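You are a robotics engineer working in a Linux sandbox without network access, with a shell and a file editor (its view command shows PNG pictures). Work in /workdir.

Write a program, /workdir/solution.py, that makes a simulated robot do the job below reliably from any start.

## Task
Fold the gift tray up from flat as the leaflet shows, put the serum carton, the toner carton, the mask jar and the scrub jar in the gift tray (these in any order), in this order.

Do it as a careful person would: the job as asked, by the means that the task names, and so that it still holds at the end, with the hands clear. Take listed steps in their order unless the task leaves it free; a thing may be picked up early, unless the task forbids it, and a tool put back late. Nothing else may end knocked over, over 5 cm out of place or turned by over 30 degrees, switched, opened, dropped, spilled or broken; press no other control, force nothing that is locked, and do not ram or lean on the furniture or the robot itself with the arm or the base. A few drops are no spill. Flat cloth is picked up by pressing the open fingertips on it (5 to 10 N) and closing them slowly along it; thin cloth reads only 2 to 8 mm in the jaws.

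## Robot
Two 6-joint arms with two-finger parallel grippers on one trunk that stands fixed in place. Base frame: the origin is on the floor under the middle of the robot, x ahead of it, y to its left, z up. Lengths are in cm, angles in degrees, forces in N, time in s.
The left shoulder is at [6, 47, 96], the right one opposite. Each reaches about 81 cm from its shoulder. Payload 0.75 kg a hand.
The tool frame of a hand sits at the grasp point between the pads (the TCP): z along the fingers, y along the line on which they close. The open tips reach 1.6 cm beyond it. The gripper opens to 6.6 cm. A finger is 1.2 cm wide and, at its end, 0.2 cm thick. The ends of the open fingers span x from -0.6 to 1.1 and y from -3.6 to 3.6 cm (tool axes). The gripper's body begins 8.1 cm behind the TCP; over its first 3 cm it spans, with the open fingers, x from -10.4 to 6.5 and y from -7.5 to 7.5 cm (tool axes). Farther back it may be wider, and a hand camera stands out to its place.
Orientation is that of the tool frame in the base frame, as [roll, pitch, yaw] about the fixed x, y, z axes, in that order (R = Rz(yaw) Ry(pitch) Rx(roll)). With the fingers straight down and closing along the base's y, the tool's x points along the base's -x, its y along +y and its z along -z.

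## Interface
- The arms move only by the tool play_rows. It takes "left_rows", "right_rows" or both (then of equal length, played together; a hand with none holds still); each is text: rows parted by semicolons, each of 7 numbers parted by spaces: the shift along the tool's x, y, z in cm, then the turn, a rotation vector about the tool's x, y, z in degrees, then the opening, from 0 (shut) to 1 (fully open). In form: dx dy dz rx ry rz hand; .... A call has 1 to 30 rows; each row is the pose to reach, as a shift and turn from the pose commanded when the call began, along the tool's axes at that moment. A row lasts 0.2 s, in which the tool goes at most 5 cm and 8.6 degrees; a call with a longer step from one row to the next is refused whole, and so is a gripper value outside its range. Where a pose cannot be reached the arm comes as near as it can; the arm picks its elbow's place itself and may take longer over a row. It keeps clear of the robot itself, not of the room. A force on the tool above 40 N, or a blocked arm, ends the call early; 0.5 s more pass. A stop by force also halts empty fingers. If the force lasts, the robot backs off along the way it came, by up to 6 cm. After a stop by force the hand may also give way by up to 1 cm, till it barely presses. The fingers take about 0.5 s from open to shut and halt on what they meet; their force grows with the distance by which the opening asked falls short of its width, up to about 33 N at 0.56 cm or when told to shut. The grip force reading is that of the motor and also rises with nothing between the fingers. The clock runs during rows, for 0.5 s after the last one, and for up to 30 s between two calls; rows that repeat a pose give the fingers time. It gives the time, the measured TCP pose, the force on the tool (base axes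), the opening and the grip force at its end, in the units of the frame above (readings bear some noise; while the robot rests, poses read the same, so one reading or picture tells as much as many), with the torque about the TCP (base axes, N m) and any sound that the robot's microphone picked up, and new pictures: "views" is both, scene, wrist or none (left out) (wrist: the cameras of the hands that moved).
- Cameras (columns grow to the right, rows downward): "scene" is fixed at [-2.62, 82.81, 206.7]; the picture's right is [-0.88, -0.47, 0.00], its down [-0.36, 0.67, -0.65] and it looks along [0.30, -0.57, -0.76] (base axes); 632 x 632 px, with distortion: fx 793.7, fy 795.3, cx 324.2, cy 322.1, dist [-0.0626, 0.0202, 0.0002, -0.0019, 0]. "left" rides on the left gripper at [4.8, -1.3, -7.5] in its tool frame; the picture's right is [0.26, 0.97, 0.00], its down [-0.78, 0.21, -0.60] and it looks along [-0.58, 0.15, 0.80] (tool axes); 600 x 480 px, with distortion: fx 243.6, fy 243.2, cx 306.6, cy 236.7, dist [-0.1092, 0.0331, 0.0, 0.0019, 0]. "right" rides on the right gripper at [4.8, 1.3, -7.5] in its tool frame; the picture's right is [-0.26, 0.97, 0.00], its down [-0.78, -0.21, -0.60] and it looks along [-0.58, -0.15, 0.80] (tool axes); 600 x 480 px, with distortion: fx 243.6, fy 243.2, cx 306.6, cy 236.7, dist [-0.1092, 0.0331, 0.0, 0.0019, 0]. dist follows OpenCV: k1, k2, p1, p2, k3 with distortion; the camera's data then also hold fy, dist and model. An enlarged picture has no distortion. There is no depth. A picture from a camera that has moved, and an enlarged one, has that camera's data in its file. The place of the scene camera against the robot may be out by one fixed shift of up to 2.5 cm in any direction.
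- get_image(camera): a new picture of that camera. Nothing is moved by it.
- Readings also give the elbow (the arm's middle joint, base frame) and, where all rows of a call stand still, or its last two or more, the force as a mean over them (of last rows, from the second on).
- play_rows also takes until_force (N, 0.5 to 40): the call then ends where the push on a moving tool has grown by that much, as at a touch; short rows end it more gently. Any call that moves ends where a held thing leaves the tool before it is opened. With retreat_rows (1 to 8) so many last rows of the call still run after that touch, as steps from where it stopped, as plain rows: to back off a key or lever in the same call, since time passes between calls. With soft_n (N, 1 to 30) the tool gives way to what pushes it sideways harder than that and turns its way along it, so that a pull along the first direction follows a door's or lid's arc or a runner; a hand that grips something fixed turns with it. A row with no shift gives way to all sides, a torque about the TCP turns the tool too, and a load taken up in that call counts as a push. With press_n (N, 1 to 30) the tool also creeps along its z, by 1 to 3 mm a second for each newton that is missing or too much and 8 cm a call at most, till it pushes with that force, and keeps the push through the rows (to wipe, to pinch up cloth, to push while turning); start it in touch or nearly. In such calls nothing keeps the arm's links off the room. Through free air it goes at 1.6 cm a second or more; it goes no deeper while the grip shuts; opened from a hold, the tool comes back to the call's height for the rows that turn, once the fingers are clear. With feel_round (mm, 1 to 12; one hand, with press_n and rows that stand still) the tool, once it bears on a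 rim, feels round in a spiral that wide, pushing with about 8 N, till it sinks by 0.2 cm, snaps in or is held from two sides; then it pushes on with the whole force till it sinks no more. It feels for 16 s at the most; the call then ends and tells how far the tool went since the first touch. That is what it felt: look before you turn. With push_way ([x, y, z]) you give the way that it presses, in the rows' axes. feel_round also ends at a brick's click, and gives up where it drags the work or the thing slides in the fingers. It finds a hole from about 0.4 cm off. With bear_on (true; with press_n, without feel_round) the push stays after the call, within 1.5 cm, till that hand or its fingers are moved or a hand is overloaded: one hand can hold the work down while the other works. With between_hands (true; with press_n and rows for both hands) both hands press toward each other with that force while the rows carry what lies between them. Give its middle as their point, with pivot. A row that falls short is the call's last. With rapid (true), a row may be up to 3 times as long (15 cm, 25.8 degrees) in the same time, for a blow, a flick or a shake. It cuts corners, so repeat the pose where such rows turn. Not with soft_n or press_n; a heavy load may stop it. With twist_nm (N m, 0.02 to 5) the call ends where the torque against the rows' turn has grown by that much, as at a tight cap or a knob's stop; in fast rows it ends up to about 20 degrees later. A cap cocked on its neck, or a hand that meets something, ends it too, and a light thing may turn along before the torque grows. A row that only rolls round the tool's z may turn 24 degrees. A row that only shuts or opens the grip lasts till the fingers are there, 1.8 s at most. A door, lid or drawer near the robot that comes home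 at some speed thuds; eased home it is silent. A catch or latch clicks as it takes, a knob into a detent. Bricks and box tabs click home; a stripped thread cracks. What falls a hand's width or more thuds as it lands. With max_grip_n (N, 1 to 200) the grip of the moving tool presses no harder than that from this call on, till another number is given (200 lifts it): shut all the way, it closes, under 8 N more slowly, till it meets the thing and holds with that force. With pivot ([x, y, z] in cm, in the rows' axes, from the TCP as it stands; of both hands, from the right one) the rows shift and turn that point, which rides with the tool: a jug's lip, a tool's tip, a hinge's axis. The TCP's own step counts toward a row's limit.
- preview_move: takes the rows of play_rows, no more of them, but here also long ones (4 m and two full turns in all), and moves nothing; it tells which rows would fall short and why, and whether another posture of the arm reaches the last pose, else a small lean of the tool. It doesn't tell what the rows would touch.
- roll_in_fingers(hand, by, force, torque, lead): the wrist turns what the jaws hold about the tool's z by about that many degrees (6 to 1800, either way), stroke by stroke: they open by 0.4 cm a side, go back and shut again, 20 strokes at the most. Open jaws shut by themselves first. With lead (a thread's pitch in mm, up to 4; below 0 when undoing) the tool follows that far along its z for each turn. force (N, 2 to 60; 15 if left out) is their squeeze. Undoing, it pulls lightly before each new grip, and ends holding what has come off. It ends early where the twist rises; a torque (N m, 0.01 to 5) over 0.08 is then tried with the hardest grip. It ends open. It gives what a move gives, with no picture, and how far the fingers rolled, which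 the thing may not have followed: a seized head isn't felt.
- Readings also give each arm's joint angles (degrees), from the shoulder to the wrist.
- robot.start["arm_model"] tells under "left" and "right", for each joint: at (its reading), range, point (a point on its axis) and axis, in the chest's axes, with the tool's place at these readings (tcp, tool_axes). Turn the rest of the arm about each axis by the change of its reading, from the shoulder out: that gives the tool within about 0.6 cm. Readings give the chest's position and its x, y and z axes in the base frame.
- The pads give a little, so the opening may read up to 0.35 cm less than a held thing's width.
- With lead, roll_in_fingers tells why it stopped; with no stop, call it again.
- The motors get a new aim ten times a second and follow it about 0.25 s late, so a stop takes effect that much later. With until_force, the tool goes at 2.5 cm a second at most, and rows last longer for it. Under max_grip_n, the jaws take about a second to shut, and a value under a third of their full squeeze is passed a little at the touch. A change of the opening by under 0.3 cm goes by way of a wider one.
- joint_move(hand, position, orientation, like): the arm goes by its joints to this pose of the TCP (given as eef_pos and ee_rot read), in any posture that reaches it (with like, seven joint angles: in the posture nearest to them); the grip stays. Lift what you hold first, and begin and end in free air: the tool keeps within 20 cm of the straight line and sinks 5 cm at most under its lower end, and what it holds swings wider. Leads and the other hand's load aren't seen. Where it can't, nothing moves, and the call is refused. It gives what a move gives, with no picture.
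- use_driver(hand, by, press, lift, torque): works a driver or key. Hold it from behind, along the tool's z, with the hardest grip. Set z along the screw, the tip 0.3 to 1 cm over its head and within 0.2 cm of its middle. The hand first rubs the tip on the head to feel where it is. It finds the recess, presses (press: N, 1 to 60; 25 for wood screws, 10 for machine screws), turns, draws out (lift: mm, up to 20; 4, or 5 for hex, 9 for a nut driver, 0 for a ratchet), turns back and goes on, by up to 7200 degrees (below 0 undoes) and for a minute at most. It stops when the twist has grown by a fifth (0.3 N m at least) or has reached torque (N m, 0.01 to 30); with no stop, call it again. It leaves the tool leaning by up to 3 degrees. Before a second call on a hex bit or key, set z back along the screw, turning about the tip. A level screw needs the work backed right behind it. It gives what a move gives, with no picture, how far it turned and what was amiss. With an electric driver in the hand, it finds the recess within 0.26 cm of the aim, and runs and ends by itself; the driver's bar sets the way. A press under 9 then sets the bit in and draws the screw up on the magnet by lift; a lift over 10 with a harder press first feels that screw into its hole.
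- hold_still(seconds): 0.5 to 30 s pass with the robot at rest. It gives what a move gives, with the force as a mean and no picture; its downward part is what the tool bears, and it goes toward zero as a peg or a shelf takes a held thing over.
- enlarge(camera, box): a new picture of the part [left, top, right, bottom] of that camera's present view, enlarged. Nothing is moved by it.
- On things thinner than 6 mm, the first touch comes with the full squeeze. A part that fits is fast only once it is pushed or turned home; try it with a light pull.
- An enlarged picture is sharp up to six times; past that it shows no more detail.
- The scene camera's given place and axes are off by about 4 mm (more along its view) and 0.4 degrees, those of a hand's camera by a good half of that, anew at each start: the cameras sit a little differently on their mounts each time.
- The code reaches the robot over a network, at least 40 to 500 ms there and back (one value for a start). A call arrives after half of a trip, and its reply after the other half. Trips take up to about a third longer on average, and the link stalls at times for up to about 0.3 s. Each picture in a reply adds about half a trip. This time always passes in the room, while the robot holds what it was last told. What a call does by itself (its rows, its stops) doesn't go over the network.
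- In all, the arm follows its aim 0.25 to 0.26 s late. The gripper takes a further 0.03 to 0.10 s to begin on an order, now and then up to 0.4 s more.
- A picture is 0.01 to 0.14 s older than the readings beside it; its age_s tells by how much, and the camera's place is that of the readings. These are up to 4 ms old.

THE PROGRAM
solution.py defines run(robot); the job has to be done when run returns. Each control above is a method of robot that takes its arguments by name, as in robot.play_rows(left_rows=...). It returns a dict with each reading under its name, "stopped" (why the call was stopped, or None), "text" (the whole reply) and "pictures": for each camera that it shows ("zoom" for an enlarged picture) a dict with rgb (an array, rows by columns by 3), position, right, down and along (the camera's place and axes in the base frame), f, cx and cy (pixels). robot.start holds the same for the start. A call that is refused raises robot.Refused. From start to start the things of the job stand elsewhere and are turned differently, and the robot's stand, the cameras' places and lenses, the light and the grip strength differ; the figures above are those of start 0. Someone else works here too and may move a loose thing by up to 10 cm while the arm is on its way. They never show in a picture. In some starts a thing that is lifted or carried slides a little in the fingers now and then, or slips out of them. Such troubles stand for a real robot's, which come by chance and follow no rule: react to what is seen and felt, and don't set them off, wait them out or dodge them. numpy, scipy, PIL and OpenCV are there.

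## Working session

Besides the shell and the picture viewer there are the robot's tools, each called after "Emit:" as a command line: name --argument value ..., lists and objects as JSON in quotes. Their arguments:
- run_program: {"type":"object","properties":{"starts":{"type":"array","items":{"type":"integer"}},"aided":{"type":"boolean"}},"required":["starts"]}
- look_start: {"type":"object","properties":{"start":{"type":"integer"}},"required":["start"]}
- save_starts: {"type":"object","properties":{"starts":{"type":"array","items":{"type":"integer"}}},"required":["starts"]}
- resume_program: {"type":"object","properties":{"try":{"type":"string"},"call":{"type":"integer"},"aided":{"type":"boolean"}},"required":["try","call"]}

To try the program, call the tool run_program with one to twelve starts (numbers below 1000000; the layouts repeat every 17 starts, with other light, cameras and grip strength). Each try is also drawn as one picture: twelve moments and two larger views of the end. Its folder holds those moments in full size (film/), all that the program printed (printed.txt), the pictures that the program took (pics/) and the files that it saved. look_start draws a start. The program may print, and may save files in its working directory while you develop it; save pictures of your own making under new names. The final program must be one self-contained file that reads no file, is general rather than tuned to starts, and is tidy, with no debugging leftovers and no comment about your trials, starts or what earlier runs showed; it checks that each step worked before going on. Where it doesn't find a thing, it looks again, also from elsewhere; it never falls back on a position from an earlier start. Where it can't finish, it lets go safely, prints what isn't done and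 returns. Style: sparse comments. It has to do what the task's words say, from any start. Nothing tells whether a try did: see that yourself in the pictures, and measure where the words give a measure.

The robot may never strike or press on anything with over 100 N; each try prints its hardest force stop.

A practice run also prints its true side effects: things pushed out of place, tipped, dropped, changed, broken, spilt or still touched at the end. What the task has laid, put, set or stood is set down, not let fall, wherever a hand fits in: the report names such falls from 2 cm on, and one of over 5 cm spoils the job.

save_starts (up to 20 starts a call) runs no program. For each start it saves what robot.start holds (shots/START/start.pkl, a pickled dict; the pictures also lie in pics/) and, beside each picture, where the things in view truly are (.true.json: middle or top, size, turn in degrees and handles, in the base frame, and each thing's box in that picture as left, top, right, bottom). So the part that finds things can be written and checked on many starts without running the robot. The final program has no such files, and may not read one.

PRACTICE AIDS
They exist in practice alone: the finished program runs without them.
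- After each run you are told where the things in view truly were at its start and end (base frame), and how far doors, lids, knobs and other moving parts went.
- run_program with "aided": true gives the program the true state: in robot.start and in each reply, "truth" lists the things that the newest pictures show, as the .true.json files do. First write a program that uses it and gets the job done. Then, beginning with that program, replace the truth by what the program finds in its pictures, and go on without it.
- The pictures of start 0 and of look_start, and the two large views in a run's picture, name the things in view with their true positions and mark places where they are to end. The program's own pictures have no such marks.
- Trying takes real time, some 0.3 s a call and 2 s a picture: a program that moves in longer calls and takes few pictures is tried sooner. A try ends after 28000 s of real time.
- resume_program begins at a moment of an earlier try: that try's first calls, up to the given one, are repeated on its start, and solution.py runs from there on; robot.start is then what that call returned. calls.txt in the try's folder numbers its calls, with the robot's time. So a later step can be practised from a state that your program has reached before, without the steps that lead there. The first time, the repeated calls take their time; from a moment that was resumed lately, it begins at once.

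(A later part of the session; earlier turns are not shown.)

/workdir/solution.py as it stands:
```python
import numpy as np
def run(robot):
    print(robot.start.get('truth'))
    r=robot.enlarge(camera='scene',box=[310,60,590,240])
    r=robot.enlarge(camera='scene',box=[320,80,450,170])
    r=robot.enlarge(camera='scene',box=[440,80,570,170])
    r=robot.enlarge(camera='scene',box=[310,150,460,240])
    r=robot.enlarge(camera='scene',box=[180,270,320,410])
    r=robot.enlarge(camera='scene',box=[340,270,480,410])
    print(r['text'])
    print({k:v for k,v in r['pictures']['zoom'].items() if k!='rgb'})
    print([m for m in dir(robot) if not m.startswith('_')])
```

View /tmp/m.png

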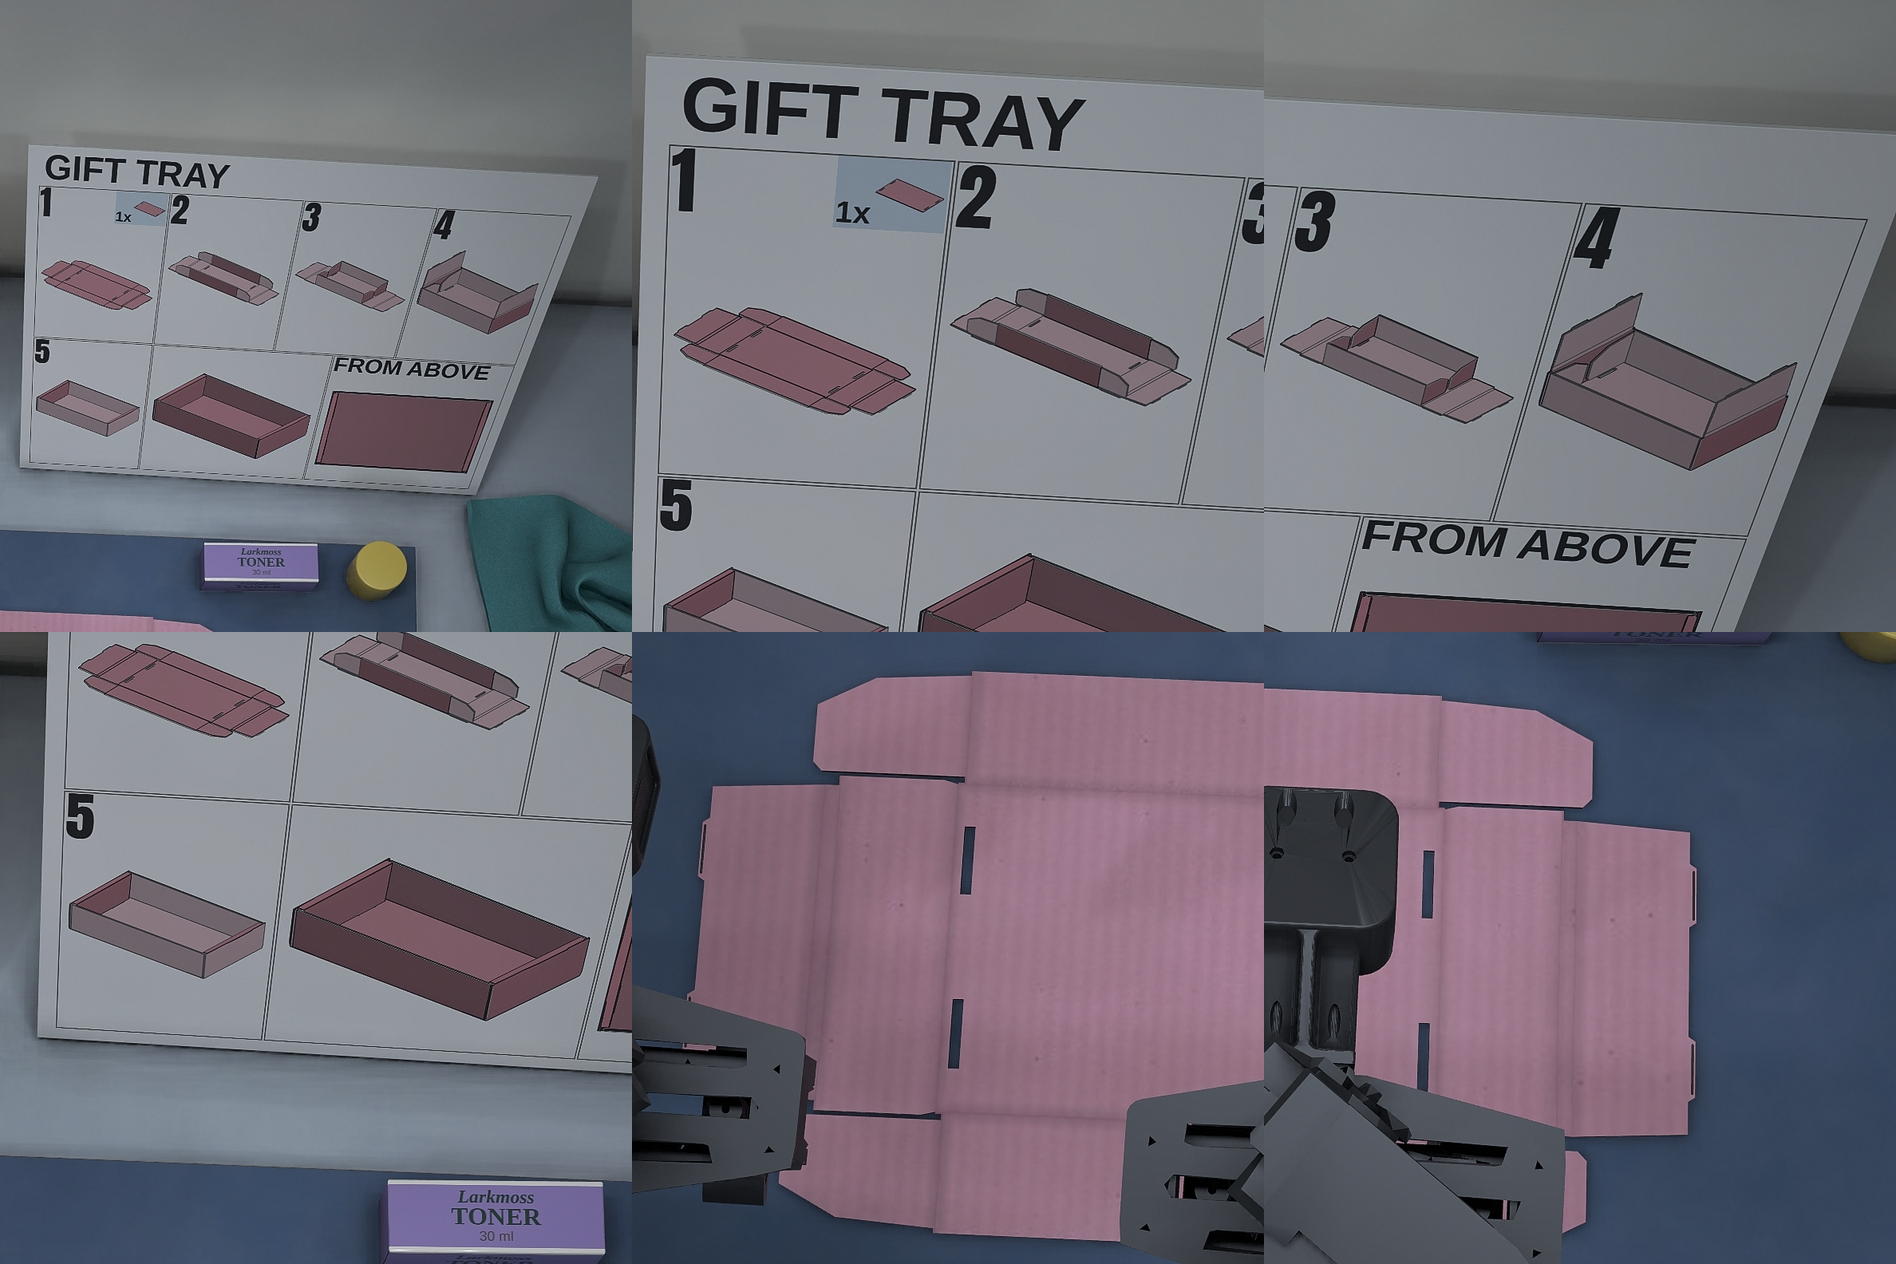

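```bash
mkdir -p /workdir/dev; cd /workdir; cat > dev/lib0.py <<'E'
import numpy as np, pickle
from scipy.spatial.transform import Rotation as Rot
np.set_printoptions(precision=2, suppress=True, linewidth=200)
DOWN=np.diag([-1.,1.,-1.])
def rv(axis,deg):
    a=np.array(axis,float); return Rot.from_rotvec(a/np.linalg.norm(a)*np.radians(deg)).as_matrix()
def Rx(d): return rv([1,0,0],d)
def Ry(d): return rv([0,1,0],d)
def Rz(d): return rv([0,0,1],d)
class Rig:
    def __init__(s,robot):
        s.robot=robot; s.r=robot.start; s.n=0
        s.cmd={h:s.meas(h) for h in('left','right')}
        s.g={h:min(1,s.r[h+'_width']/6.6) for h in('left','right')}
        s.truth={}; s.upd(s.r); s.log=[]
    def upd(s,r):
        for t in r.get('truth') or []: s.truth[t['name']]=t
    def meas(s,h):
        return np.array(s.r[h+'_eef_pos'],float),Rot.from_euler('xyz',s.r[h+'_ee_rot'],degrees=True).as_matrix()
    def path(s,h,wps,step,turn):
        p,R=s.cmd[h]; g=s.g[h]; out=[]
        for w in wps:
            q=p if w[0] is None else np.array(w[0],float); Q=R if len(w)<2 or w[1] is None else w[1]; g2=g if len(w)<3 or w[2] is None else w[2]
            d=Rot.from_matrix(R.T@Q).as_rotvec()
            n=max(1,int(np.ceil(max(np.linalg.norm(q-p)/step,np.degrees(np.linalg.norm(d))/turn))), w[3] if len(w)>3 else 1)
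            for i in range(1,n+1):
                f=i/n; out.append((p+(q-p)*f,R@Rot.from_rotvec(d*f).as_matrix(),g+(g2-g)*f))
            p,R,g=q,Q,g2
        return out
    def go(s,left=None,right=None,step=3.0,turn=8.0,views=None,tag='',**kw):
        P={h:s.path(h,w,step,turn) for h,w in(('left',left),('right',right)) if w}
        n=max(len(v) for v in P.values())
        for v in P.values(): v+= [v[-1]]*(n-len(v))
        for i in range(0,n,30):
            a={}
            for h,v in P.items():
                p0,R0=s.cmd[h]
                a[h+'_rows']=';'.join(' '.join('%.3f'%x for x in [*(R0.T@(p-p0)),*np.degrees(Rot.from_matrix(R0.T@R).as_rotvec()),g]) for p,R,g in v[i:i+30])
                e=v[i:i+30][-1]; s.cmd[h]=(e[0],e[1]); s.g[h]=e[2]
            if views and i+30>=n: a['views']=views
            s.r=s.robot.play_rows(**a,**kw); s.n+=1; s.upd(s.r)
            if s.r['stopped']: print('STOP',s.r['stopped']); break
        s.rep(tag,P)
        return s.r
    def rep(s,tag,hs=('left','right')):
        for h in hs:
            p,R=s.meas(h); c,C=s.cmd[h]
            print(f'[{s.n}] t={s.r["time"]:.1f} {tag} {h[0]} p{p} err{p-c} rot{np.degrees(Rot.from_matrix(R@C.T).as_rotvec())} F{s.r[h+"_contact_force"]} w{s.r[h+"_width"]}')
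        for l in s.r['text'].split('\n'):
            if 'sound' in l or 'short' in l: print('   ',l)
    def angles(s):
        print('    ANG',' '.join(f"{''.join(w[0] for w in n.split()[2:])}={t['now']:.0f}" for n,t in sorted(s.truth.items()) if 'now' in t), s.truth['gift tray']['centre'],s.truth['gift tray']['yaw'],s.truth['gift tray']['tilt'])
    def zoom(s,P,half=8,cam='scene'):
        c=s.robot.start['pictures'][cam] if not hasattr(s,'sc') else s.sc
        d=np.array(P,float)-c['position']; z=d@c['along']
        u=c['cx']+c['f']*(d@c['right'])/z; v=c['cy']+c['f']*(d@c['down'])/z; r=c['f']*half/z
        r=s.robot.enlarge(camera=cam,box=[int(max(0,u-r)),int(max(0,v-r)),int(min(631,u+r)),int(min(631,v+r))]); s.n+=1; s.upd(r); return r
    def pic(s,cam):
        r=s.robot.get_image(camera=cam); s.n+=1; s.upd(r); return r
E
cat > dev/e1.py <<'E'
def run(robot):
    g=Rig(robot)
    r=g.go(left=[([40,25,100],DOWN,1)],right=[([40,-10,92],DOWN,1)],views='both')
    print(r['text'])
    g.zoom([40,-10,96],10)
    g.go(right=[([40,-10,92],Rz(-60)@DOWN,1)]); g.zoom([40,-10,96],10)
    g.go(right=[([40,-10,92],Rz(-60)@DOWN,0,4)]); g.zoom([40,-10,96],10)
    g.go(right=[([40,-10,92],Rz(30)@DOWN,0,4)]); g.zoom([40,-10,96],10)
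    g.go(right=[([40,-10,92],Rz(-30)@DOWN,0,4)],views='both'); g.zoom([40,-10,96],10)
    r=g.go(right=[([40,-10,92],Rz(90)@DOWN,0,4)]); g.zoom([40,-10,96],10)
    print(r['text'])
E
cat > mk <<'E'
#!/bin/bash
cd /workdir; cat "$@" > solution.py
E
chmod +x mk; ./mk dev/lib0.py dev/e1.py
cat > mont <<'E'
#!/usr/bin/env python3
import sys,glob
from PIL import Image,ImageDraw
a=sys.argv[1:]; S=int(a[0]); C=int(a[1]); fs=a[2:]
W=Image.new('RGB',(S*C,S*((len(fs)+C-1)//C)))
for j,f in enumerate(fs):
    im=Image.open(f).convert('RGB'); k=S/max(im.size); im=im.resize((int(im.width*k),int(im.height*k)),Image.LANCZOS)
    im=im.point(lambda v:int(255*(v/255)**0.75))
    ImageDraw.Draw(im).text((3,3),f.split('/')[-1][:-4],fill=(255,255,0))
    W.paste(im,((j%C)*S,(j//C)*S))
W.save('/tmp/m.png')
E
chmod +x mont; python3 -c "import mujoco; print(mujoco.__version__)"
```

```text
3.10.0
```

Emit:
run_program --starts '[1]' --aided true

```text
start 1: the program ran to its end; ended at 18 s after 12 calls; force stops 0; side effects: none; picture: runs/003_start1/film.png
truly, at the start (base frame, cm): gift tray middle [45.1, 3.4, 74.9], turned -89.0 degrees; serum carton middle [58.5, 36.5, 76.5], turned -46.0 degrees; gift tray inside top [45.5, 3.4, 75.1], turned -89.0 degrees; toner carton middle [59.5, -27.9, 76.5], turned -76.0 degrees; mask jar middle [46.7, 41.1, 76.4], turned -160.0 degrees; scrub jar middle [34.1, -22.1, 76.8], turned 171.0 degrees; gift tray left inner wall middle [44.7, 24.3, 74.9], turned to -0.0 degrees (shut 90.0, open 0.0); gift tray left wall top middle [44.8, 21.5, 74.9], turned to -0.0 degrees (shut 90.0, open 0.0); gift tray left outer wall middle [44.8, 18.6, 74.9], turned to 0.0 degrees (shut 90.0, open 0.0); gift tray left front ear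 middle [35.2, 18.7, 74.9], turned to 0.0 degrees (shut 90.0, open 0.0); gift tray left back ear middle [54.4, 19.0, 74.9], turned to 0.0 degrees (shut 90.0, open 0.0); gift tray right front ear middle [35.8, -12.2, 74.9], turned to 0.0 degrees (shut 90.0, open 0.0); gift tray front wall middle [35.4, 3.2, 74.9], turned to 0.0 degrees (shut 90.0, open 0.0); blue work board middle [47.1, 3.5, 74.4], turned -89.0 degrees; gift tray right outer wall middle [45.3, -11.7, 74.9], turned to 0.0 degrees (shut 90.0, open 0.0); gift tray back wall middle [54.8, 3.6, 74.9], turned to -0.0 degrees (shut 90.0, open 0.0)
truly, at the end (base frame, cm): gift tray middle [45.1, 3.4, 74.9], turned -89.0 degrees; serum carton middle [58.5, 36.5, 76.5], turned -46.0 degrees; gift tray inside top [45.5, 3.4, 75.1], turned -89.0 degrees; toner carton middle [59.5, -27.9, 76.5], turned -76.0 degrees; mask jar middle [46.7, 41.1, 76.4], turned -160.0 degrees; scrub jar middle [34.1, -22.1, 76.8], turned 171.0 degrees; gift tray right front ear middle [35.8, -12.2, 74.9], turned to 0.0 degrees (shut 90.0, open 0.0); gift tray right outer wall middle [45.3, -11.7, 74.9], turned to 0.0 degrees (shut 90.0, open 0.0); gift tray right wall top middle [45.4, -14.6, 74.9], turned to 0.0 degrees (shut 90.0, open 0.0); gift tray right inner wall middle [45.5, -17.4, 74.9], turned to 0.0 degrees (shut 90.0, open 0.0); gift tray front wall middle [35.4, 3.2, 74.9], turned to 0.0 degrees (shut 90.0, open 0.0); gift tray right back ear middle [54.9, -11.8, 74.9], turned to 0.0 degrees (shut 90.0, open 0.0); blue work board middle [47.1, 3.5, 74.4], turned -89.0 degrees; gift tray left inner wall middle [44.7, 24.3, 74.9], turned to -0.0 degrees (shut 90.0, open 0.0); gift tray left wall top middle [44.8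, 21.5, 74.9], turned to -0.0 degrees (shut 90.0, open 0.0); gift tray left front ear middle [35.2, 18.7, 74.9], turned to 0.0 degrees (shut 90.0, open 0.0)
truly, parts that move: gift tray left inner wall turns from 90 (shut) to 0 (open) degrees: -0 at the start, -0 to -0 on the way, -0 at the end; gift tray left wall top turns from 90 (shut) to 0 (open) degrees: -0 at the start, -0 to -0 on the way, -0 at the end; gift tray left outer wall turns from 90 (shut) to 0 (open) degrees: 0 at the start, 0 to 0 on the way, 0 at the end; gift tray left front ear turns from 90 (shut) to 0 (open) degrees: 0 at the start, 0 to 0 on the way, 0 at the end; gift tray left back ear turns from 90 (shut) to 0 (open) degrees: 0 at the start, 0 to 0 on the way, 0 at the end; gift tray right front ear turns from 90 (shut) to 0 (open) degrees: 0 at the start, 0 to 0 on the way, 0 at the end; gift tray front wall turns from 90 (shut) to 0 (open) degrees: 0 at the start, 0 to 0 on the way, 0 at the end; gift tray right outer wall turns from 90 (shut) to 0 (open) degrees: 0 at the start, 0 to 0 on the way, 0 at the end
[1] t=2.1  l p[39.99 25.27 99.5 ] err[-0.01  0.27 -0.5 ] rot[ 0.4  0.7 -0.2] F[2.9, -2.6, -1.8] w6.59
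[1] t=2.1  r p[ 40.08 -10.02  92.6 ] err[ 0.08 -0.02  0.6 ] rot[ 0.5 -0.3  0. ] F[0.8, 1.3, 2.3] w6.62
time: 2.1
left_eef_pos: [39.99, 25.27, 99.5]
left_ee_rot: [179.6, -0.7, 179.8]
left_contact_force: [2.9, -2.6, -1.8]
left_torque: [0.02, -0.07, -0.03]
left_width: 6.59
left_grasp_force: 0.0
left_joint angles: [32.6, 10.0, 0.0, 89.7, 0.0, 81.2, 32.4]
left_elbow: [15.32, 40.9, 124.47]
right_eef_pos: [40.08, -10.02, 92.6]
right_ee_rot: [179.5, 0.3, -180.0]
right_contact_force: [0.8, 1.3, 2.3]
right_torque: [-0.04, 0.05, -0.06]
right_width: 6.62
right_grasp_force: 0.1
right_joint angles: [47.3, 31.3, 0.0, 70.1, 0.2, 78.0, 47.2]
right_elbow: [19.83, -31.95, 118.45]
left joints allow a turn about the tool's z of: [200.0, -140.0]
right joints allow a turn about the tool's z of: [120.0, -220.0]
chest position: [-0.01, 0.01, 95.98]
chest axes: [[1.0, 0.0, 0.0], [0.0, 1.0, 0.0], [0.0, 0.0, 1.0]]
[3] t=5.2  r p[ 39.94 -10.15  92.16] err[-0.06 -0.15  0.16] rot[0.04 0.14 0.3 ] F[-4.2, -5.8, -0.3] w6.62
[5] t=7.2  r p[ 39.94 -10.09  92.17] err[-0.06 -0.09  0.17] rot[0.12 0.19 0.2 ] F[-2.8, -3.1, 0.8] w0.01
[7] t=10.6  r p[ 39.99 -10.03  92.13] err[-0.01 -0.03  0.13] rot[ 0.31  0.06 -0.5 ] F[-0.8, -0.5, 0.1] w0.01
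[9] t=13.2  r p[ 39.94 -10.13  92.11] err[-0.06 -0.13  0.11] rot[0.01 0.22 0.2 ] F[-2.3, -4.1, -0.3] w0.01
[11] t=17.3  r p[ 39.97 -10.12  92.1 ] err[-0.03 -0.12  0.1 ] rot[ 0.   0.2 -0.6] F[-3.0, -4.9, -0.4] w0.01
time: 17.3
left_eef_pos: [39.95, 25.19, 99.67]
left_ee_rot: [179.7, -0.5, 179.8]
left_contact_force: [2.5, -0.2, -0.3]
left_torque: [-0.03, -0.06, -0.07]
left_width: 6.59
left_grasp_force: 0.1
left_joint angles: [32.7, 9.8, 0.0, 89.6, 0.1, 81.2, 32.5]
left_elbow: [15.37, 41.09, 124.69]
right_eef_pos: [39.97, -10.12, 92.1]
right_ee_rot: [179.8, 0.0, -90.6]
right_contact_force: [-3.0, -4.9, -0.4]
right_torque: [0.04, -0.03, -0.07]
right_width: 0.01
right_grasp_force: 25.5
right_joint angles: [47.3, 31.8, 0.0, 70.3, 0.1, 78.0, -42.1]
right_elbow: [19.85, -31.87, 118.34]
right joints allow a turn about the tool's z of: [210.0, -130.0]
chest position: [-0.01, 0.01, 95.98]
chest axes: [[1.0, 0.0, 0.0], [0.0, 1.0, 0.0], [0.0, 0.0, 1.0]]
```

```bash
cd /workdir; d=$(ls -d runs/* | tail -1); cat $d/printed.txt; ./mont 500 3 $d/pics/*zoom.png $(ls $d/pics/*right.png | tail -2)
```

```text
[1] t=2.1  l p[39.99 25.27 99.5 ] err[-0.01  0.27 -0.5 ] rot[ 0.4  0.7 -0.2] F[2.9, -2.6, -1.8] w6.59
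[1] t=2.1  r p[ 40.08 -10.02  92.6 ] err[ 0.08 -0.02  0.6 ] rot[ 0.5 -0.3  0. ] F[0.8, 1.3, 2.3] w6.62
time: 2.1
left_eef_pos: [39.99, 25.27, 99.5]
left_ee_rot: [179.6, -0.7, 179.8]
left_contact_force: [2.9, -2.6, -1.8]
left_torque: [0.02, -0.07, -0.03]
left_width: 6.59
left_grasp_force: 0.0
left_joint angles: [32.6, 10.0, 0.0, 89.7, 0.0, 81.2, 32.4]
left_elbow: [15.32, 40.9, 124.47]
right_eef_pos: [40.08, -10.02, 92.6]
right_ee_rot: [179.5, 0.3, -180.0]
right_contact_force: [0.8, 1.3, 2.3]
right_torque: [-0.04, 0.05, -0.06]
right_width: 6.62
right_grasp_force: 0.1
right_joint angles: [47.3, 31.3, 0.0, 70.1, 0.2, 78.0, 47.2]
right_elbow: [19.83, -31.95, 118.45]
left joints allow a turn about the tool's z of: [200.0, -140.0]
right joints allow a turn about the tool's z of: [120.0, -220.0]
chest position: [-0.01, 0.01, 95.98]
chest axes: [[1.0, 0.0, 0.0], [0.0, 1.0, 0.0], [0.0, 0.0, 1.0]]
[3] t=5.2  r p[ 39.94 -10.15  92.16] err[-0.06 -0.15  0.16] rot[0.04 0.14 0.3 ] F[-4.2, -5.8, -0.3] w6.62
[5] t=7.2  r p[ 39.94 -10.09  92.17] err[-0.06 -0.09  0.17] rot[0.12 0.19 0.2 ] F[-2.8, -3.1, 0.8] w0.01
[7] t=10.6  r p[ 39.99 -10.03  92.13] err[-0.01 -0.03  0.13] rot[ 0.31  0.06 -0.5 ] F[-0.8, -0.5, 0.1] w0.01
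[9] t=13.2  r p[ 39.94 -10.13  92.11] err[-0.06 -0.13  0.11] rot[0.01 0.22 0.2 ] F[-2.3, -4.1, -0.3] w0.01
[11] t=17.3  r p[ 39.97 -10.12  92.1 ] err[-0.03 -0.12  0.1 ] rot[ 0.   0.2 -0.6] F[-3.0, -4.9, -0.4] w0.01
time: 17.3
left_eef_pos: [39.95, 25.19, 99.67]
left_ee_rot: [179.7, -0.5, 179.8]
left_contact_force: [2.5, -0.2, -0.3]
left_torque: [-0.03, -0.06, -0.07]
left_width: 6.59
left_grasp_force: 0.1
left_joint angles: [32.7, 9.8, 0.0, 89.6, 0.1, 81.2, 32.5]
left_elbow: [15.37, 41.09, 124.69]
right_eef_pos: [39.97, -10.12, 92.1]
right_ee_rot: [179.8, 0.0, -90.6]
right_contact_force: [-3.0, -4.9, -0.4]
right_torque: [0.04, -0.03, -0.07]
right_width: 0.01
right_grasp_force: 25.5
right_joint angles: [47.3, 31.8, 0.0, 70.3, 0.1, 78.0, -42.1]
right_elbow: [19.85, -31.87, 118.34]
right joints allow a turn about the tool's z of: [210.0, -130.0]
chest position: [-0.01, 0.01, 95.98]
chest axes: [[1.0, 0.0, 0.0], [0.0, 1.0, 0.0], [0.0, 0.0, 1.0]]
```

View /tmp/m.png

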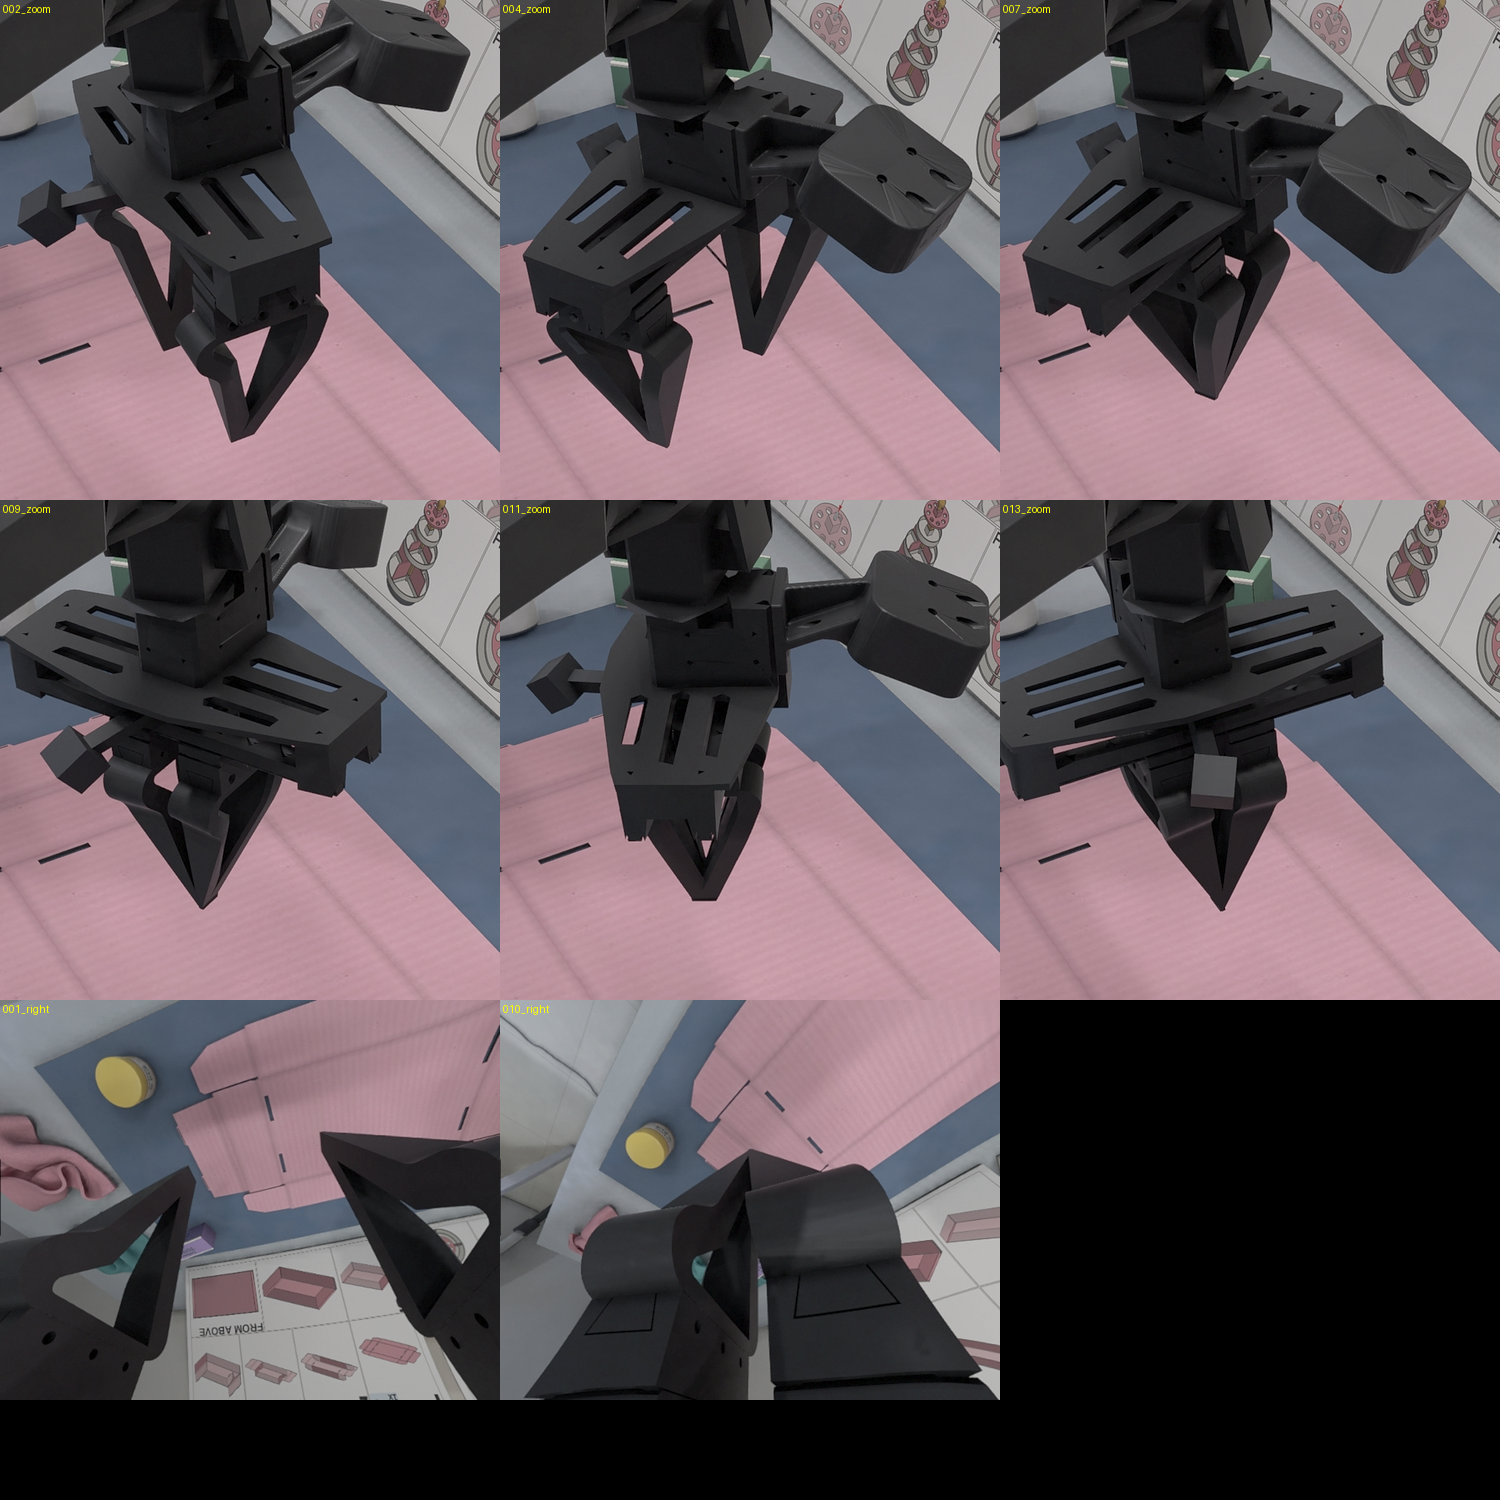

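```bash
cd /workdir; cat > dev/e2.py <<'E'
def run(robot):
    g=Rig(robot)
    T=g.truth['gift tray']; c=np.array([*T['centre'][:2],74.8]); Y=Rz(T['yaw']+90)
    W=lambda u,v,z: c+Y@np.array([u,v,z])
    RL=Y@Rz(90)@DOWN; RR=Y@Rz(-90)@DOWN
    g.go(left=[(W(0,14,20),RL,0),(W(0,9,4),RL,0)],right=[(W(-13.5,-7,20),RR,0),(W(-13.5,-7,4),RR,0)])
    r=g.go(left=[(W(0,9,0.0),)],step=0.5,until_force=10); print(r['text'])
    r=robot.play_rows(left_rows='0 0 0 0 0 0 0;0 0 0 0 0 0 0;0 0 0 0 0 0 0;0 0 0 0 0 0 0',press_n=10,bear_on=True); g.r=r; print(r['text'])
    r=g.go(right=[(W(-13.5,-7,0.0),)],step=0.5,until_force=6); print(r['text'])
    g.cmd['right']=g.meas('right'); z0=g.cmd['right'][0][2]-74.8
    print('truth' in r)
    g.zoom(W(-10,-7,1),8); g.angles()
    g.go(right=[(W(-11.8,-7,z0),)],step=0.5); g.zoom(W(-10,-7,1),8); g.angles()
    for a in (15,30,50,70,90):
        g.go(right=[(W(-7.15-4.4*np.cos(np.radians(a)),-7,z0+4.0*np.sin(np.radians(a))),)],step=0.5); g.zoom(W(-10,-7,1),8); g.angles()
    g.go(right=[(W(-14,-7,z0+4),)],step=1); g.zoom(W(-10,-7,1),8); g.angles()
E
./mk dev/lib0.py dev/e2.py
```

```text
(no output)
```

Emit:
run_program --starts '[1]' --aided true

```text
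start 1: the program ran to its end; ended at 23 s after 19 calls; force stops 0; side effects: gift tray is still touched; picture: runs/004_start1/film.png
truly, at the start (base frame, cm): gift tray middle [45.1, 3.4, 74.9], turned -89.0 degrees; serum carton middle [58.5, 36.5, 76.5], turned -46.0 degrees; gift tray inside top [45.5, 3.4, 75.1], turned -89.0 degrees; toner carton middle [59.5, -27.9, 76.5], turned -76.0 degrees; mask jar middle [46.7, 41.1, 76.4], turned -160.0 degrees; scrub jar middle [34.1, -22.1, 76.8], turned 171.0 degrees; gift tray left inner wall middle [44.7, 24.3, 74.9], turned to -0.0 degrees (shut 90.0, open 0.0); gift tray left wall top middle [44.8, 21.5, 74.9], turned to -0.0 degrees (shut 90.0, open 0.0); gift tray left outer wall middle [44.8, 18.6, 74.9], turned to 0.0 degrees (shut 90.0, open 0.0); gift tray left front ear middle [35.2, 18.7, 74.9], turned to 0.0 degrees (shut 90.0, open 0.0); gift tray left back ear middle [54.4, 19.0, 74.9], turned to 0.0 degrees (shut 90.0, open 0.0); gift tray right front ear middle [35.8, -12.2, 74.9], turned to 0.0 degrees (shut 90.0, open 0.0); gift tray front wall middle [35.4, 3.2, 74.9], turned to 0.0 degrees (shut 90.0, open 0.0); blue work board middle [47.1, 3.5, 74.4], turned -89.0 degrees; gift tray right outer wall middle [45.3, -11.7, 74.9], turned to 0.0 degrees (shut 90.0, open 0.0); gift tray back wall middle [54.8, 3.6, 74.9], turned to -0.0 degrees (shut 90.0, open 0.0)
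truly, at the end (base frame, cm): gift tray middle [45.2, 3.3, 74.9], turned -89.0 degrees; serum carton middle [58.5, 36.5, 76.5], turned -46.0 degrees; gift tray inside top [45.6, 3.4, 75.1], turned -89.0 degrees; toner carton middle [59.6, -27.9, 76.5], turned -76.0 degrees; mask jar middle [46.7, 41.1, 76.4], turned -160.0 degrees; scrub jar middle [34.1, -22.1, 76.8], turned 171.0 degrees; gift tray left outer wall middle [44.9, 18.5, 74.9], turned to 0.0 degrees (shut 90.0, open 0.0); gift tray left wall top middle [44.8, 21.4, 74.9], turned to -0.0 degrees (shut 90.0, open 0.0); blue work board middle [47.1, 3.4, 74.4], turned -89.0 degrees; gift tray front wall middle [35.4, 3.2, 75.0], turned to 0.1 degrees (shut 90.0, open 0.0); gift tray right front ear middle [35.9, -12.3, 75.0], turned to 0.0 degrees (shut 90.0, open 0.0); gift tray left back ear middle [54.5, 18.9, 74.9], turned to 0.0 degrees (shut 90.0, open 0.0); gift tray left front ear middle [35.3, 18.6, 75.0], turned to 0.0 degrees (shut 90.0, open 0.0); gift tray left inner wall middle [44.8, 24.2, 74.9], turned to -0.0 degrees (shut 90.0, open 0.0); gift tray back wall middle [54.9, 3.5, 74.9], turned to 0.0 degrees (shut 90.0, open 0.0); gift tray right outer wall middle [45.4, -11.8, 74.9], turned to 0.0 degrees (shut 90.0, open 0.0)
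truly, parts that move: gift tray left inner wall turns from 90 (shut) to 0 (open) degrees: -0 at the start, -0 to -0 on the way, -0 at the end; gift tray left wall top turns from 90 (shut) to 0 (open) degrees: -0 at the start, -0 to -0 on the way, -0 at the end; gift tray left outer wall turns from 90 (shut) to 0 (open) degrees: 0 at the start, 0 to 0 on the way, 0 at the end; gift tray left front ear turns from 90 (shut) to 0 (open) degrees: 0 at the start, 0 to 0 on the way, 0 at the end; gift tray left back ear turns from 90 (shut) to 0 (open) degrees: 0 at the start, 0 to 0 on the way, 0 at the end; gift tray right front ear turns from 90 (shut) to 0 (open) degrees: 0 at the start, 0 to 0 on the way, 0 at the end; gift tray front wall turns from 90 (shut) to 0 (open) degrees: 0 at the start, 0 to 0.1 on the way, 0.1 at the end; gift tray right outer wall turns from 90 (shut) to 0 (open) degrees: 0 at the start, 0 to 0 on the way, 0 at the end
got
[3] t=10.6  r p[31.95 -3.21 76.43] err[0.23 0.62 1.63] rot[ 1.02 -0.68  0.59] F[-1.3, -0.5, 0.2] w0.0
time: 10.6
left_eef_pos: [45.19, 12.67, 76.7]
left_ee_rot: [-179.9, 0.1, -89.0]
left_contact_force: [-5.7, 7.2, 10.7]
left_still pressing with: 10
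left_torque: [-0.03, 0.12, -0.05]
left_width: 0.0
left_grasp_force: 26.0
left_joint angles: [41.3, 47.7, 0.0, 72.6, -0.2, 59.7, 132.3]
left_elbow: [26.03, 29.4, 111.63]
right_eef_pos: [31.95, -3.21, 76.43]
right_ee_rot: [179.3, -1.0, 91.6]
right_contact_force: [-1.3, -0.5, 0.2]
right_torque: [0.02, 0.01, 0.01]
right_width: 0.0
right_grasp_force: 25.3
right_joint angles: [59.4, 45.1, 0.0, 78.4, -0.1, 55.3, 147.8]
right_elbow: [18.89, -25.19, 113.21]
right joints allow a turn about the tool's z of: [20.0, -320.0]
chest position: [-0.03, 0.02, 95.98]
chest axes: [[1.0, 0.0, 0.0003], [0.0, 1.0, -0.0001], [-0.0003, 0.0001, 1.0]]
stopped in row 8 (right hand): the force on the tool changed by as much as was asked; the commanded pose now lies on the row's line, as far along as the tool got
True
    ANG bw=0 fw=0 lbe=0 lfe=0 liw=-0 low=0 lwt=-0 rfe=-0 row=-0 [45.1, 3.4, 74.9] -89.0 0
[5] t=12.3  r p[32.84 -3.93 76.44] err[-0.58 -0.13  0.01] rot[-0.31  0.29  0.1 ] F[-2.8, -3.6, 0.2] w0.0
    ANG bw=0 fw=-0 lbe=0 lfe=0 liw=-0 low=0 lwt=-0 rfe=0 row=0 [45.1, 3.4, 74.9] -89.0 0
[7] t=14.0  r p[32.93 -4.25 76.63] err[-0.89 -0.45 -0.84] rot[-1.23  0.86  0.31] F[-2.5, -1.1, -2.0] w0.0
    ANG bw=0 fw=0 lbe=0 lfe=0 liw=-0 low=0 lwt=-0 rfe=0 row=0 [45.1, 3.4, 74.9] -89.0 0
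[9] t=15.6  r p[33.59 -4.47 77.24] err[-0.67 -0.68 -1.19] rot[-1.43  1.06 -0.09] F[-0.3, 0.0, -3.4] w0.0
    ANG bw=0 fw=0 lbe=0 lfe=0 liw=-0 low=0 lwt=-0 rfe=0 row=0 [45.1, 3.4, 74.9] -89.0 0
[11] t=17.2  r p[34.53 -4.42 78.32] err[-0.72 -0.65 -1.17] rot[-1.43  1.06  0.01] F[-0.5, -0.7, -3.3] w0.0
    ANG bw=0 fw=0 lbe=0 lfe=0 liw=-0 low=0 lwt=-0 rfe=0 row=0 [45.1, 3.4, 74.9] -89.0 0
[13] t=18.8  r p[36.03 -4.25 79.74] err[-0.54 -0.5  -0.45] rot[-0.92  0.68 -0.09] F[-2.3, -2.8, -1.4] w0.0
    ANG bw=0 fw=0 lbe=0 lfe=0 liw=-0 low=0 lwt=-0 rfe=0 row=0 [45.1, 3.4, 74.9] -89.0 0
[15] t=20.6  r p[37.66 -3.93 80.69] err[-0.41 -0.21  0.26] rot[-0.21  0.19  0.  ] F[-5.3, -7.1, 0.3] w0.0
    ANG bw=0 fw=0 lbe=0 lfe=0 liw=-0 low=0 lwt=-0 rfe=0 row=0 [45.2, 3.4, 74.9] -89.0 0
[17] t=22.9  r p[31.27 -4.33 79.88] err[ 0.05 -0.49 -0.55] rot[-0.81  0.48  0.01] F[4.9, 7.0, -3.4] w0.0
    ANG bw=0 fw=0 lbe=0 lfe=0 liw=-0 low=0 lwt=-0 rfe=0 row=0 [45.2, 3.3, 74.9] -89.0 0
```

```bash
cd /workdir; d=$(ls -d runs/* | tail -1); head -c 3500 $d/printed.txt; ./mont 400 4 $d/pics/*zoom.png
```

```text
[1] t=4.3  l p[44.92 12.96 79.01] err[-0.02  0.56  0.21] rot[0.39 0.31 0.  ] F[-4.8, 3.6, 0.6] w0.0
[1] t=4.3  r p[31.81 -3.42 79.62] err[0.09 0.41 0.82] rot[ 0.61 -0.49  0.6 ] F[0.9, 1.3, 2.1] w0.0
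STOP stopped in row 8 (left hand): the force on the tool changed by as much as was asked; the commanded pose now lies on the row's line, as far along as the tool got
[2] t=6.5  l p[45.11 12.74 76.7 ] err[0.17 0.34 1.9 ] rot[0.3  0.11 0.  ] F[-0.8, 1.3, 1.0] w0.0
time: 6.5
left_eef_pos: [45.11, 12.74, 76.7]
left_ee_rot: [179.9, 0.3, -89.0]
left_contact_force: [-0.8, 1.3, 1.0]
left_torque: [-0.06, -0.03, -0.04]
left_width: 0.0
left_grasp_force: 26.1
left_joint angles: [41.3, 47.6, 0.0, 72.7, -0.1, 60.0, 132.3]
left_elbow: [26.03, 29.4, 111.63]
right_eef_pos: [31.81, -3.45, 79.51]
right_ee_rot: [179.5, -0.6, 91.6]
right_contact_force: [0.0, -0.4, 0.4]
right_torque: [-0.06, 0.06, -0.01]
right_width: 0.0
right_grasp_force: 25.7
right_joint angles: [59.4, 41.6, 0.0, 78.4, -0.1, 59.2, 147.8]
right_elbow: [18.35, -26.12, 114.39]
left joints allow a turn about the tool's z of: [300.0, -40.0]
chest position: [-0.01, 0.01, 95.98]
chest axes: [[1.0, 0.0, 0.0], [0.0, 1.0, 0.0], [0.0, 0.0, 1.0]]
stopped in row 8 (left hand): the force on the tool changed by as much as was asked; the commanded pose now lies on the row's line, as far along as the tool got
time: 8.0
left_eef_pos: [45.19, 12.68, 76.69]
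left_ee_rot: [-179.9, 0.1, -89.0]
left_contact_force: [-11.0, 11.0, 15.5]
left_mean force: [-5.62, 5.58, 8.51]
left_still pressing with: 10
left_torque: [-0.06, 0.06, -0.04]
left_width: 0.0
left_grasp_force: 25.8
left_joint angles: [41.3, 47.7, 0.0, 72.6, -0.2, 59.7, 132.3]
left_elbow: [26.03, 29.4, 111.63]
right_eef_pos: [31.81, -3.45, 79.51]
right_ee_rot: [179.5, -0.6, 91.6]
right_contact_force: [-0.7, 0.1, -0.3]
right_mean force: [-0.02, 0.09, 0.14]
right_torque: [-0.03, 0.05, 0.02]
right_width: 0.0
right_grasp_force: 26.1
right_joint angles: [59.4, 41.6, 0.0, 78.4, -0.1, 59.2, 147.8]
right_elbow: [18.35, -26.12, 114.39]
left joints allow a turn about the tool's z of: [300.0, -40.0]
chest position: [-0.04, 0.02, 95.98]
chest axes: [[1.0, 0.0, 0.0004], [0.0, 1.0, -0.0001], [-0.0004, 0.0001, 1.0]]
STOP stopped in row 8 (right hand): the force on the tool changed by as much as was asked; the commanded pose now lies on the row's line, as far along as the tool got
[3] t=10.6  r p[31.95 -3.21 76.43] err[0.23 0.62 1.63] rot[ 1.02 -0.68  0.59] F[-1.3, -0.5, 0.2] w0.0
time: 10.6
left_eef_pos: [45.19, 12.67, 76.7]
left_ee_rot: [-179.9, 0.1, -89.0]
left_contact_force: [-5.7, 7.2, 10.7]
left_still pressing with: 10
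left_torque: [-0.03, 0.12, -0.05]
left_width: 0.0
left_grasp_force: 26.0
left_joint angles: [41.3, 47.7, 0.0, 72.6, -0.2, 59.7, 132.3]
left_elbow: [26.03, 29.4, 111.63]
right_eef_pos: [31.95, -3.21, 76.43]
right_ee_rot: [179.3, -1.0, 91.6]
right_contact_force: [-1.3, -0.5, 0.2]
right_torque: [0.02, 0.01, 0.01]
right_width: 0.0
right_grasp_force: 25.3
right_joint angles: [59.4, 45.1, 0.0, 78.4, -0.1, 55.3, 147.8]
right_elbow: [18.89, -25.19, 113.21]
right joints allow a turn about the tool's z of: [20.0, -320.0]
chest position: [-0.03, 0.02, 95.98]
chest axes: [[1.0, 0.0, 0.0003], [0.0, 1.0, -0.0001], [-0.0003, 0.0001, 1.0]]
stopped in row 8 (right hand): the force on the tool changed by as much as was asked; the commanded pose now lies on the row's line, as far along as the tool got
True
    ANG bw=0 fw=0 lbe=0 lfe=0 liw=-0 low=0 lwt=-0 rfe=-0 row=-0 [45.1, 3
```

View /tmp/m.png

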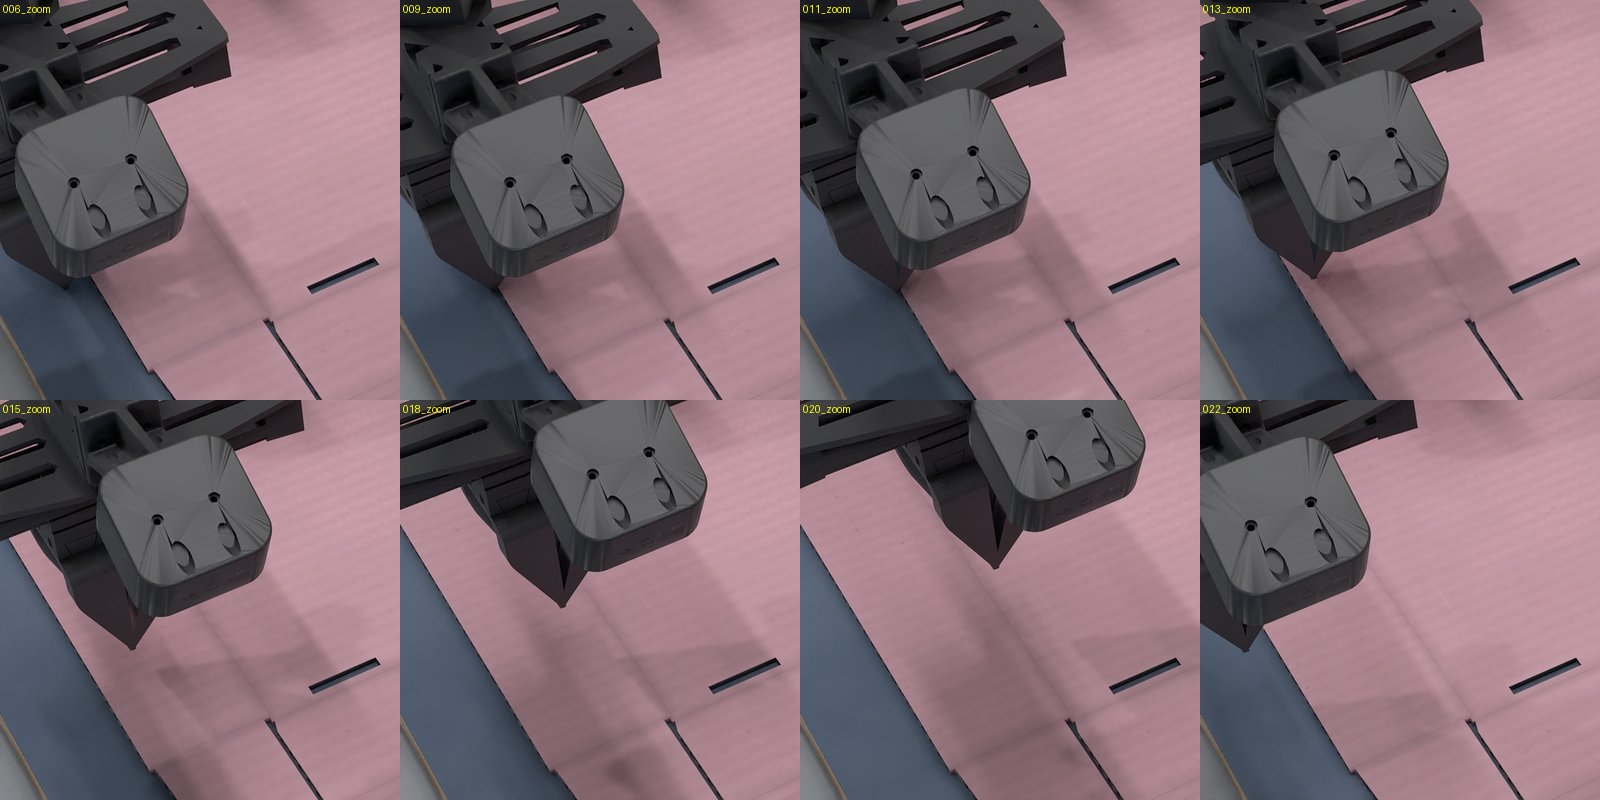

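```bash
cd /workdir; cat > dev/e3.py <<'E'
def run(robot):
    g=Rig(robot); rng=np.random.default_rng(0); L=[]
    g.rep=lambda *a:None
    for k in range(7):
        P={h:np.array([rng.uniform(32,55),s*rng.uniform(12,25),rng.uniform(88,92)]) for h,s in(('left',1),('right',-1))}
        R={h:Ry(rng.uniform(-20,20))@Rx(-s*rng.uniform(0,30))@Rz(s*rng.uniform(0,100))@DOWN for h,s in(('left',1),('right',-1))}
        for j in range(9):
            sc=[0,2,2,0.5,0.5,1,1,0,0.3][j]
            for h in P:
                P[h]=P[h]+rng.normal(size=3)*sc*0.6; R[h]=Rot.from_rotvec(rng.normal(size=3)*sc*0.02).as_matrix()@R[h]
            r=g.go(left=[(P['left'],R['left'],0.5)]+[(None,)]*(j%3*2),right=[(P['right'],R['right'],0.5)])
            L.append(({h:g.cmd[h] for h in P},{k:v for k,v in r.items() if k not in('pictures','truth')}))
    pickle.dump((robot.start['arm_model'],L),open('arm.pkl','wb'))
E
./mk dev/lib0.py dev/e3.py
```

```text
(no output)
```

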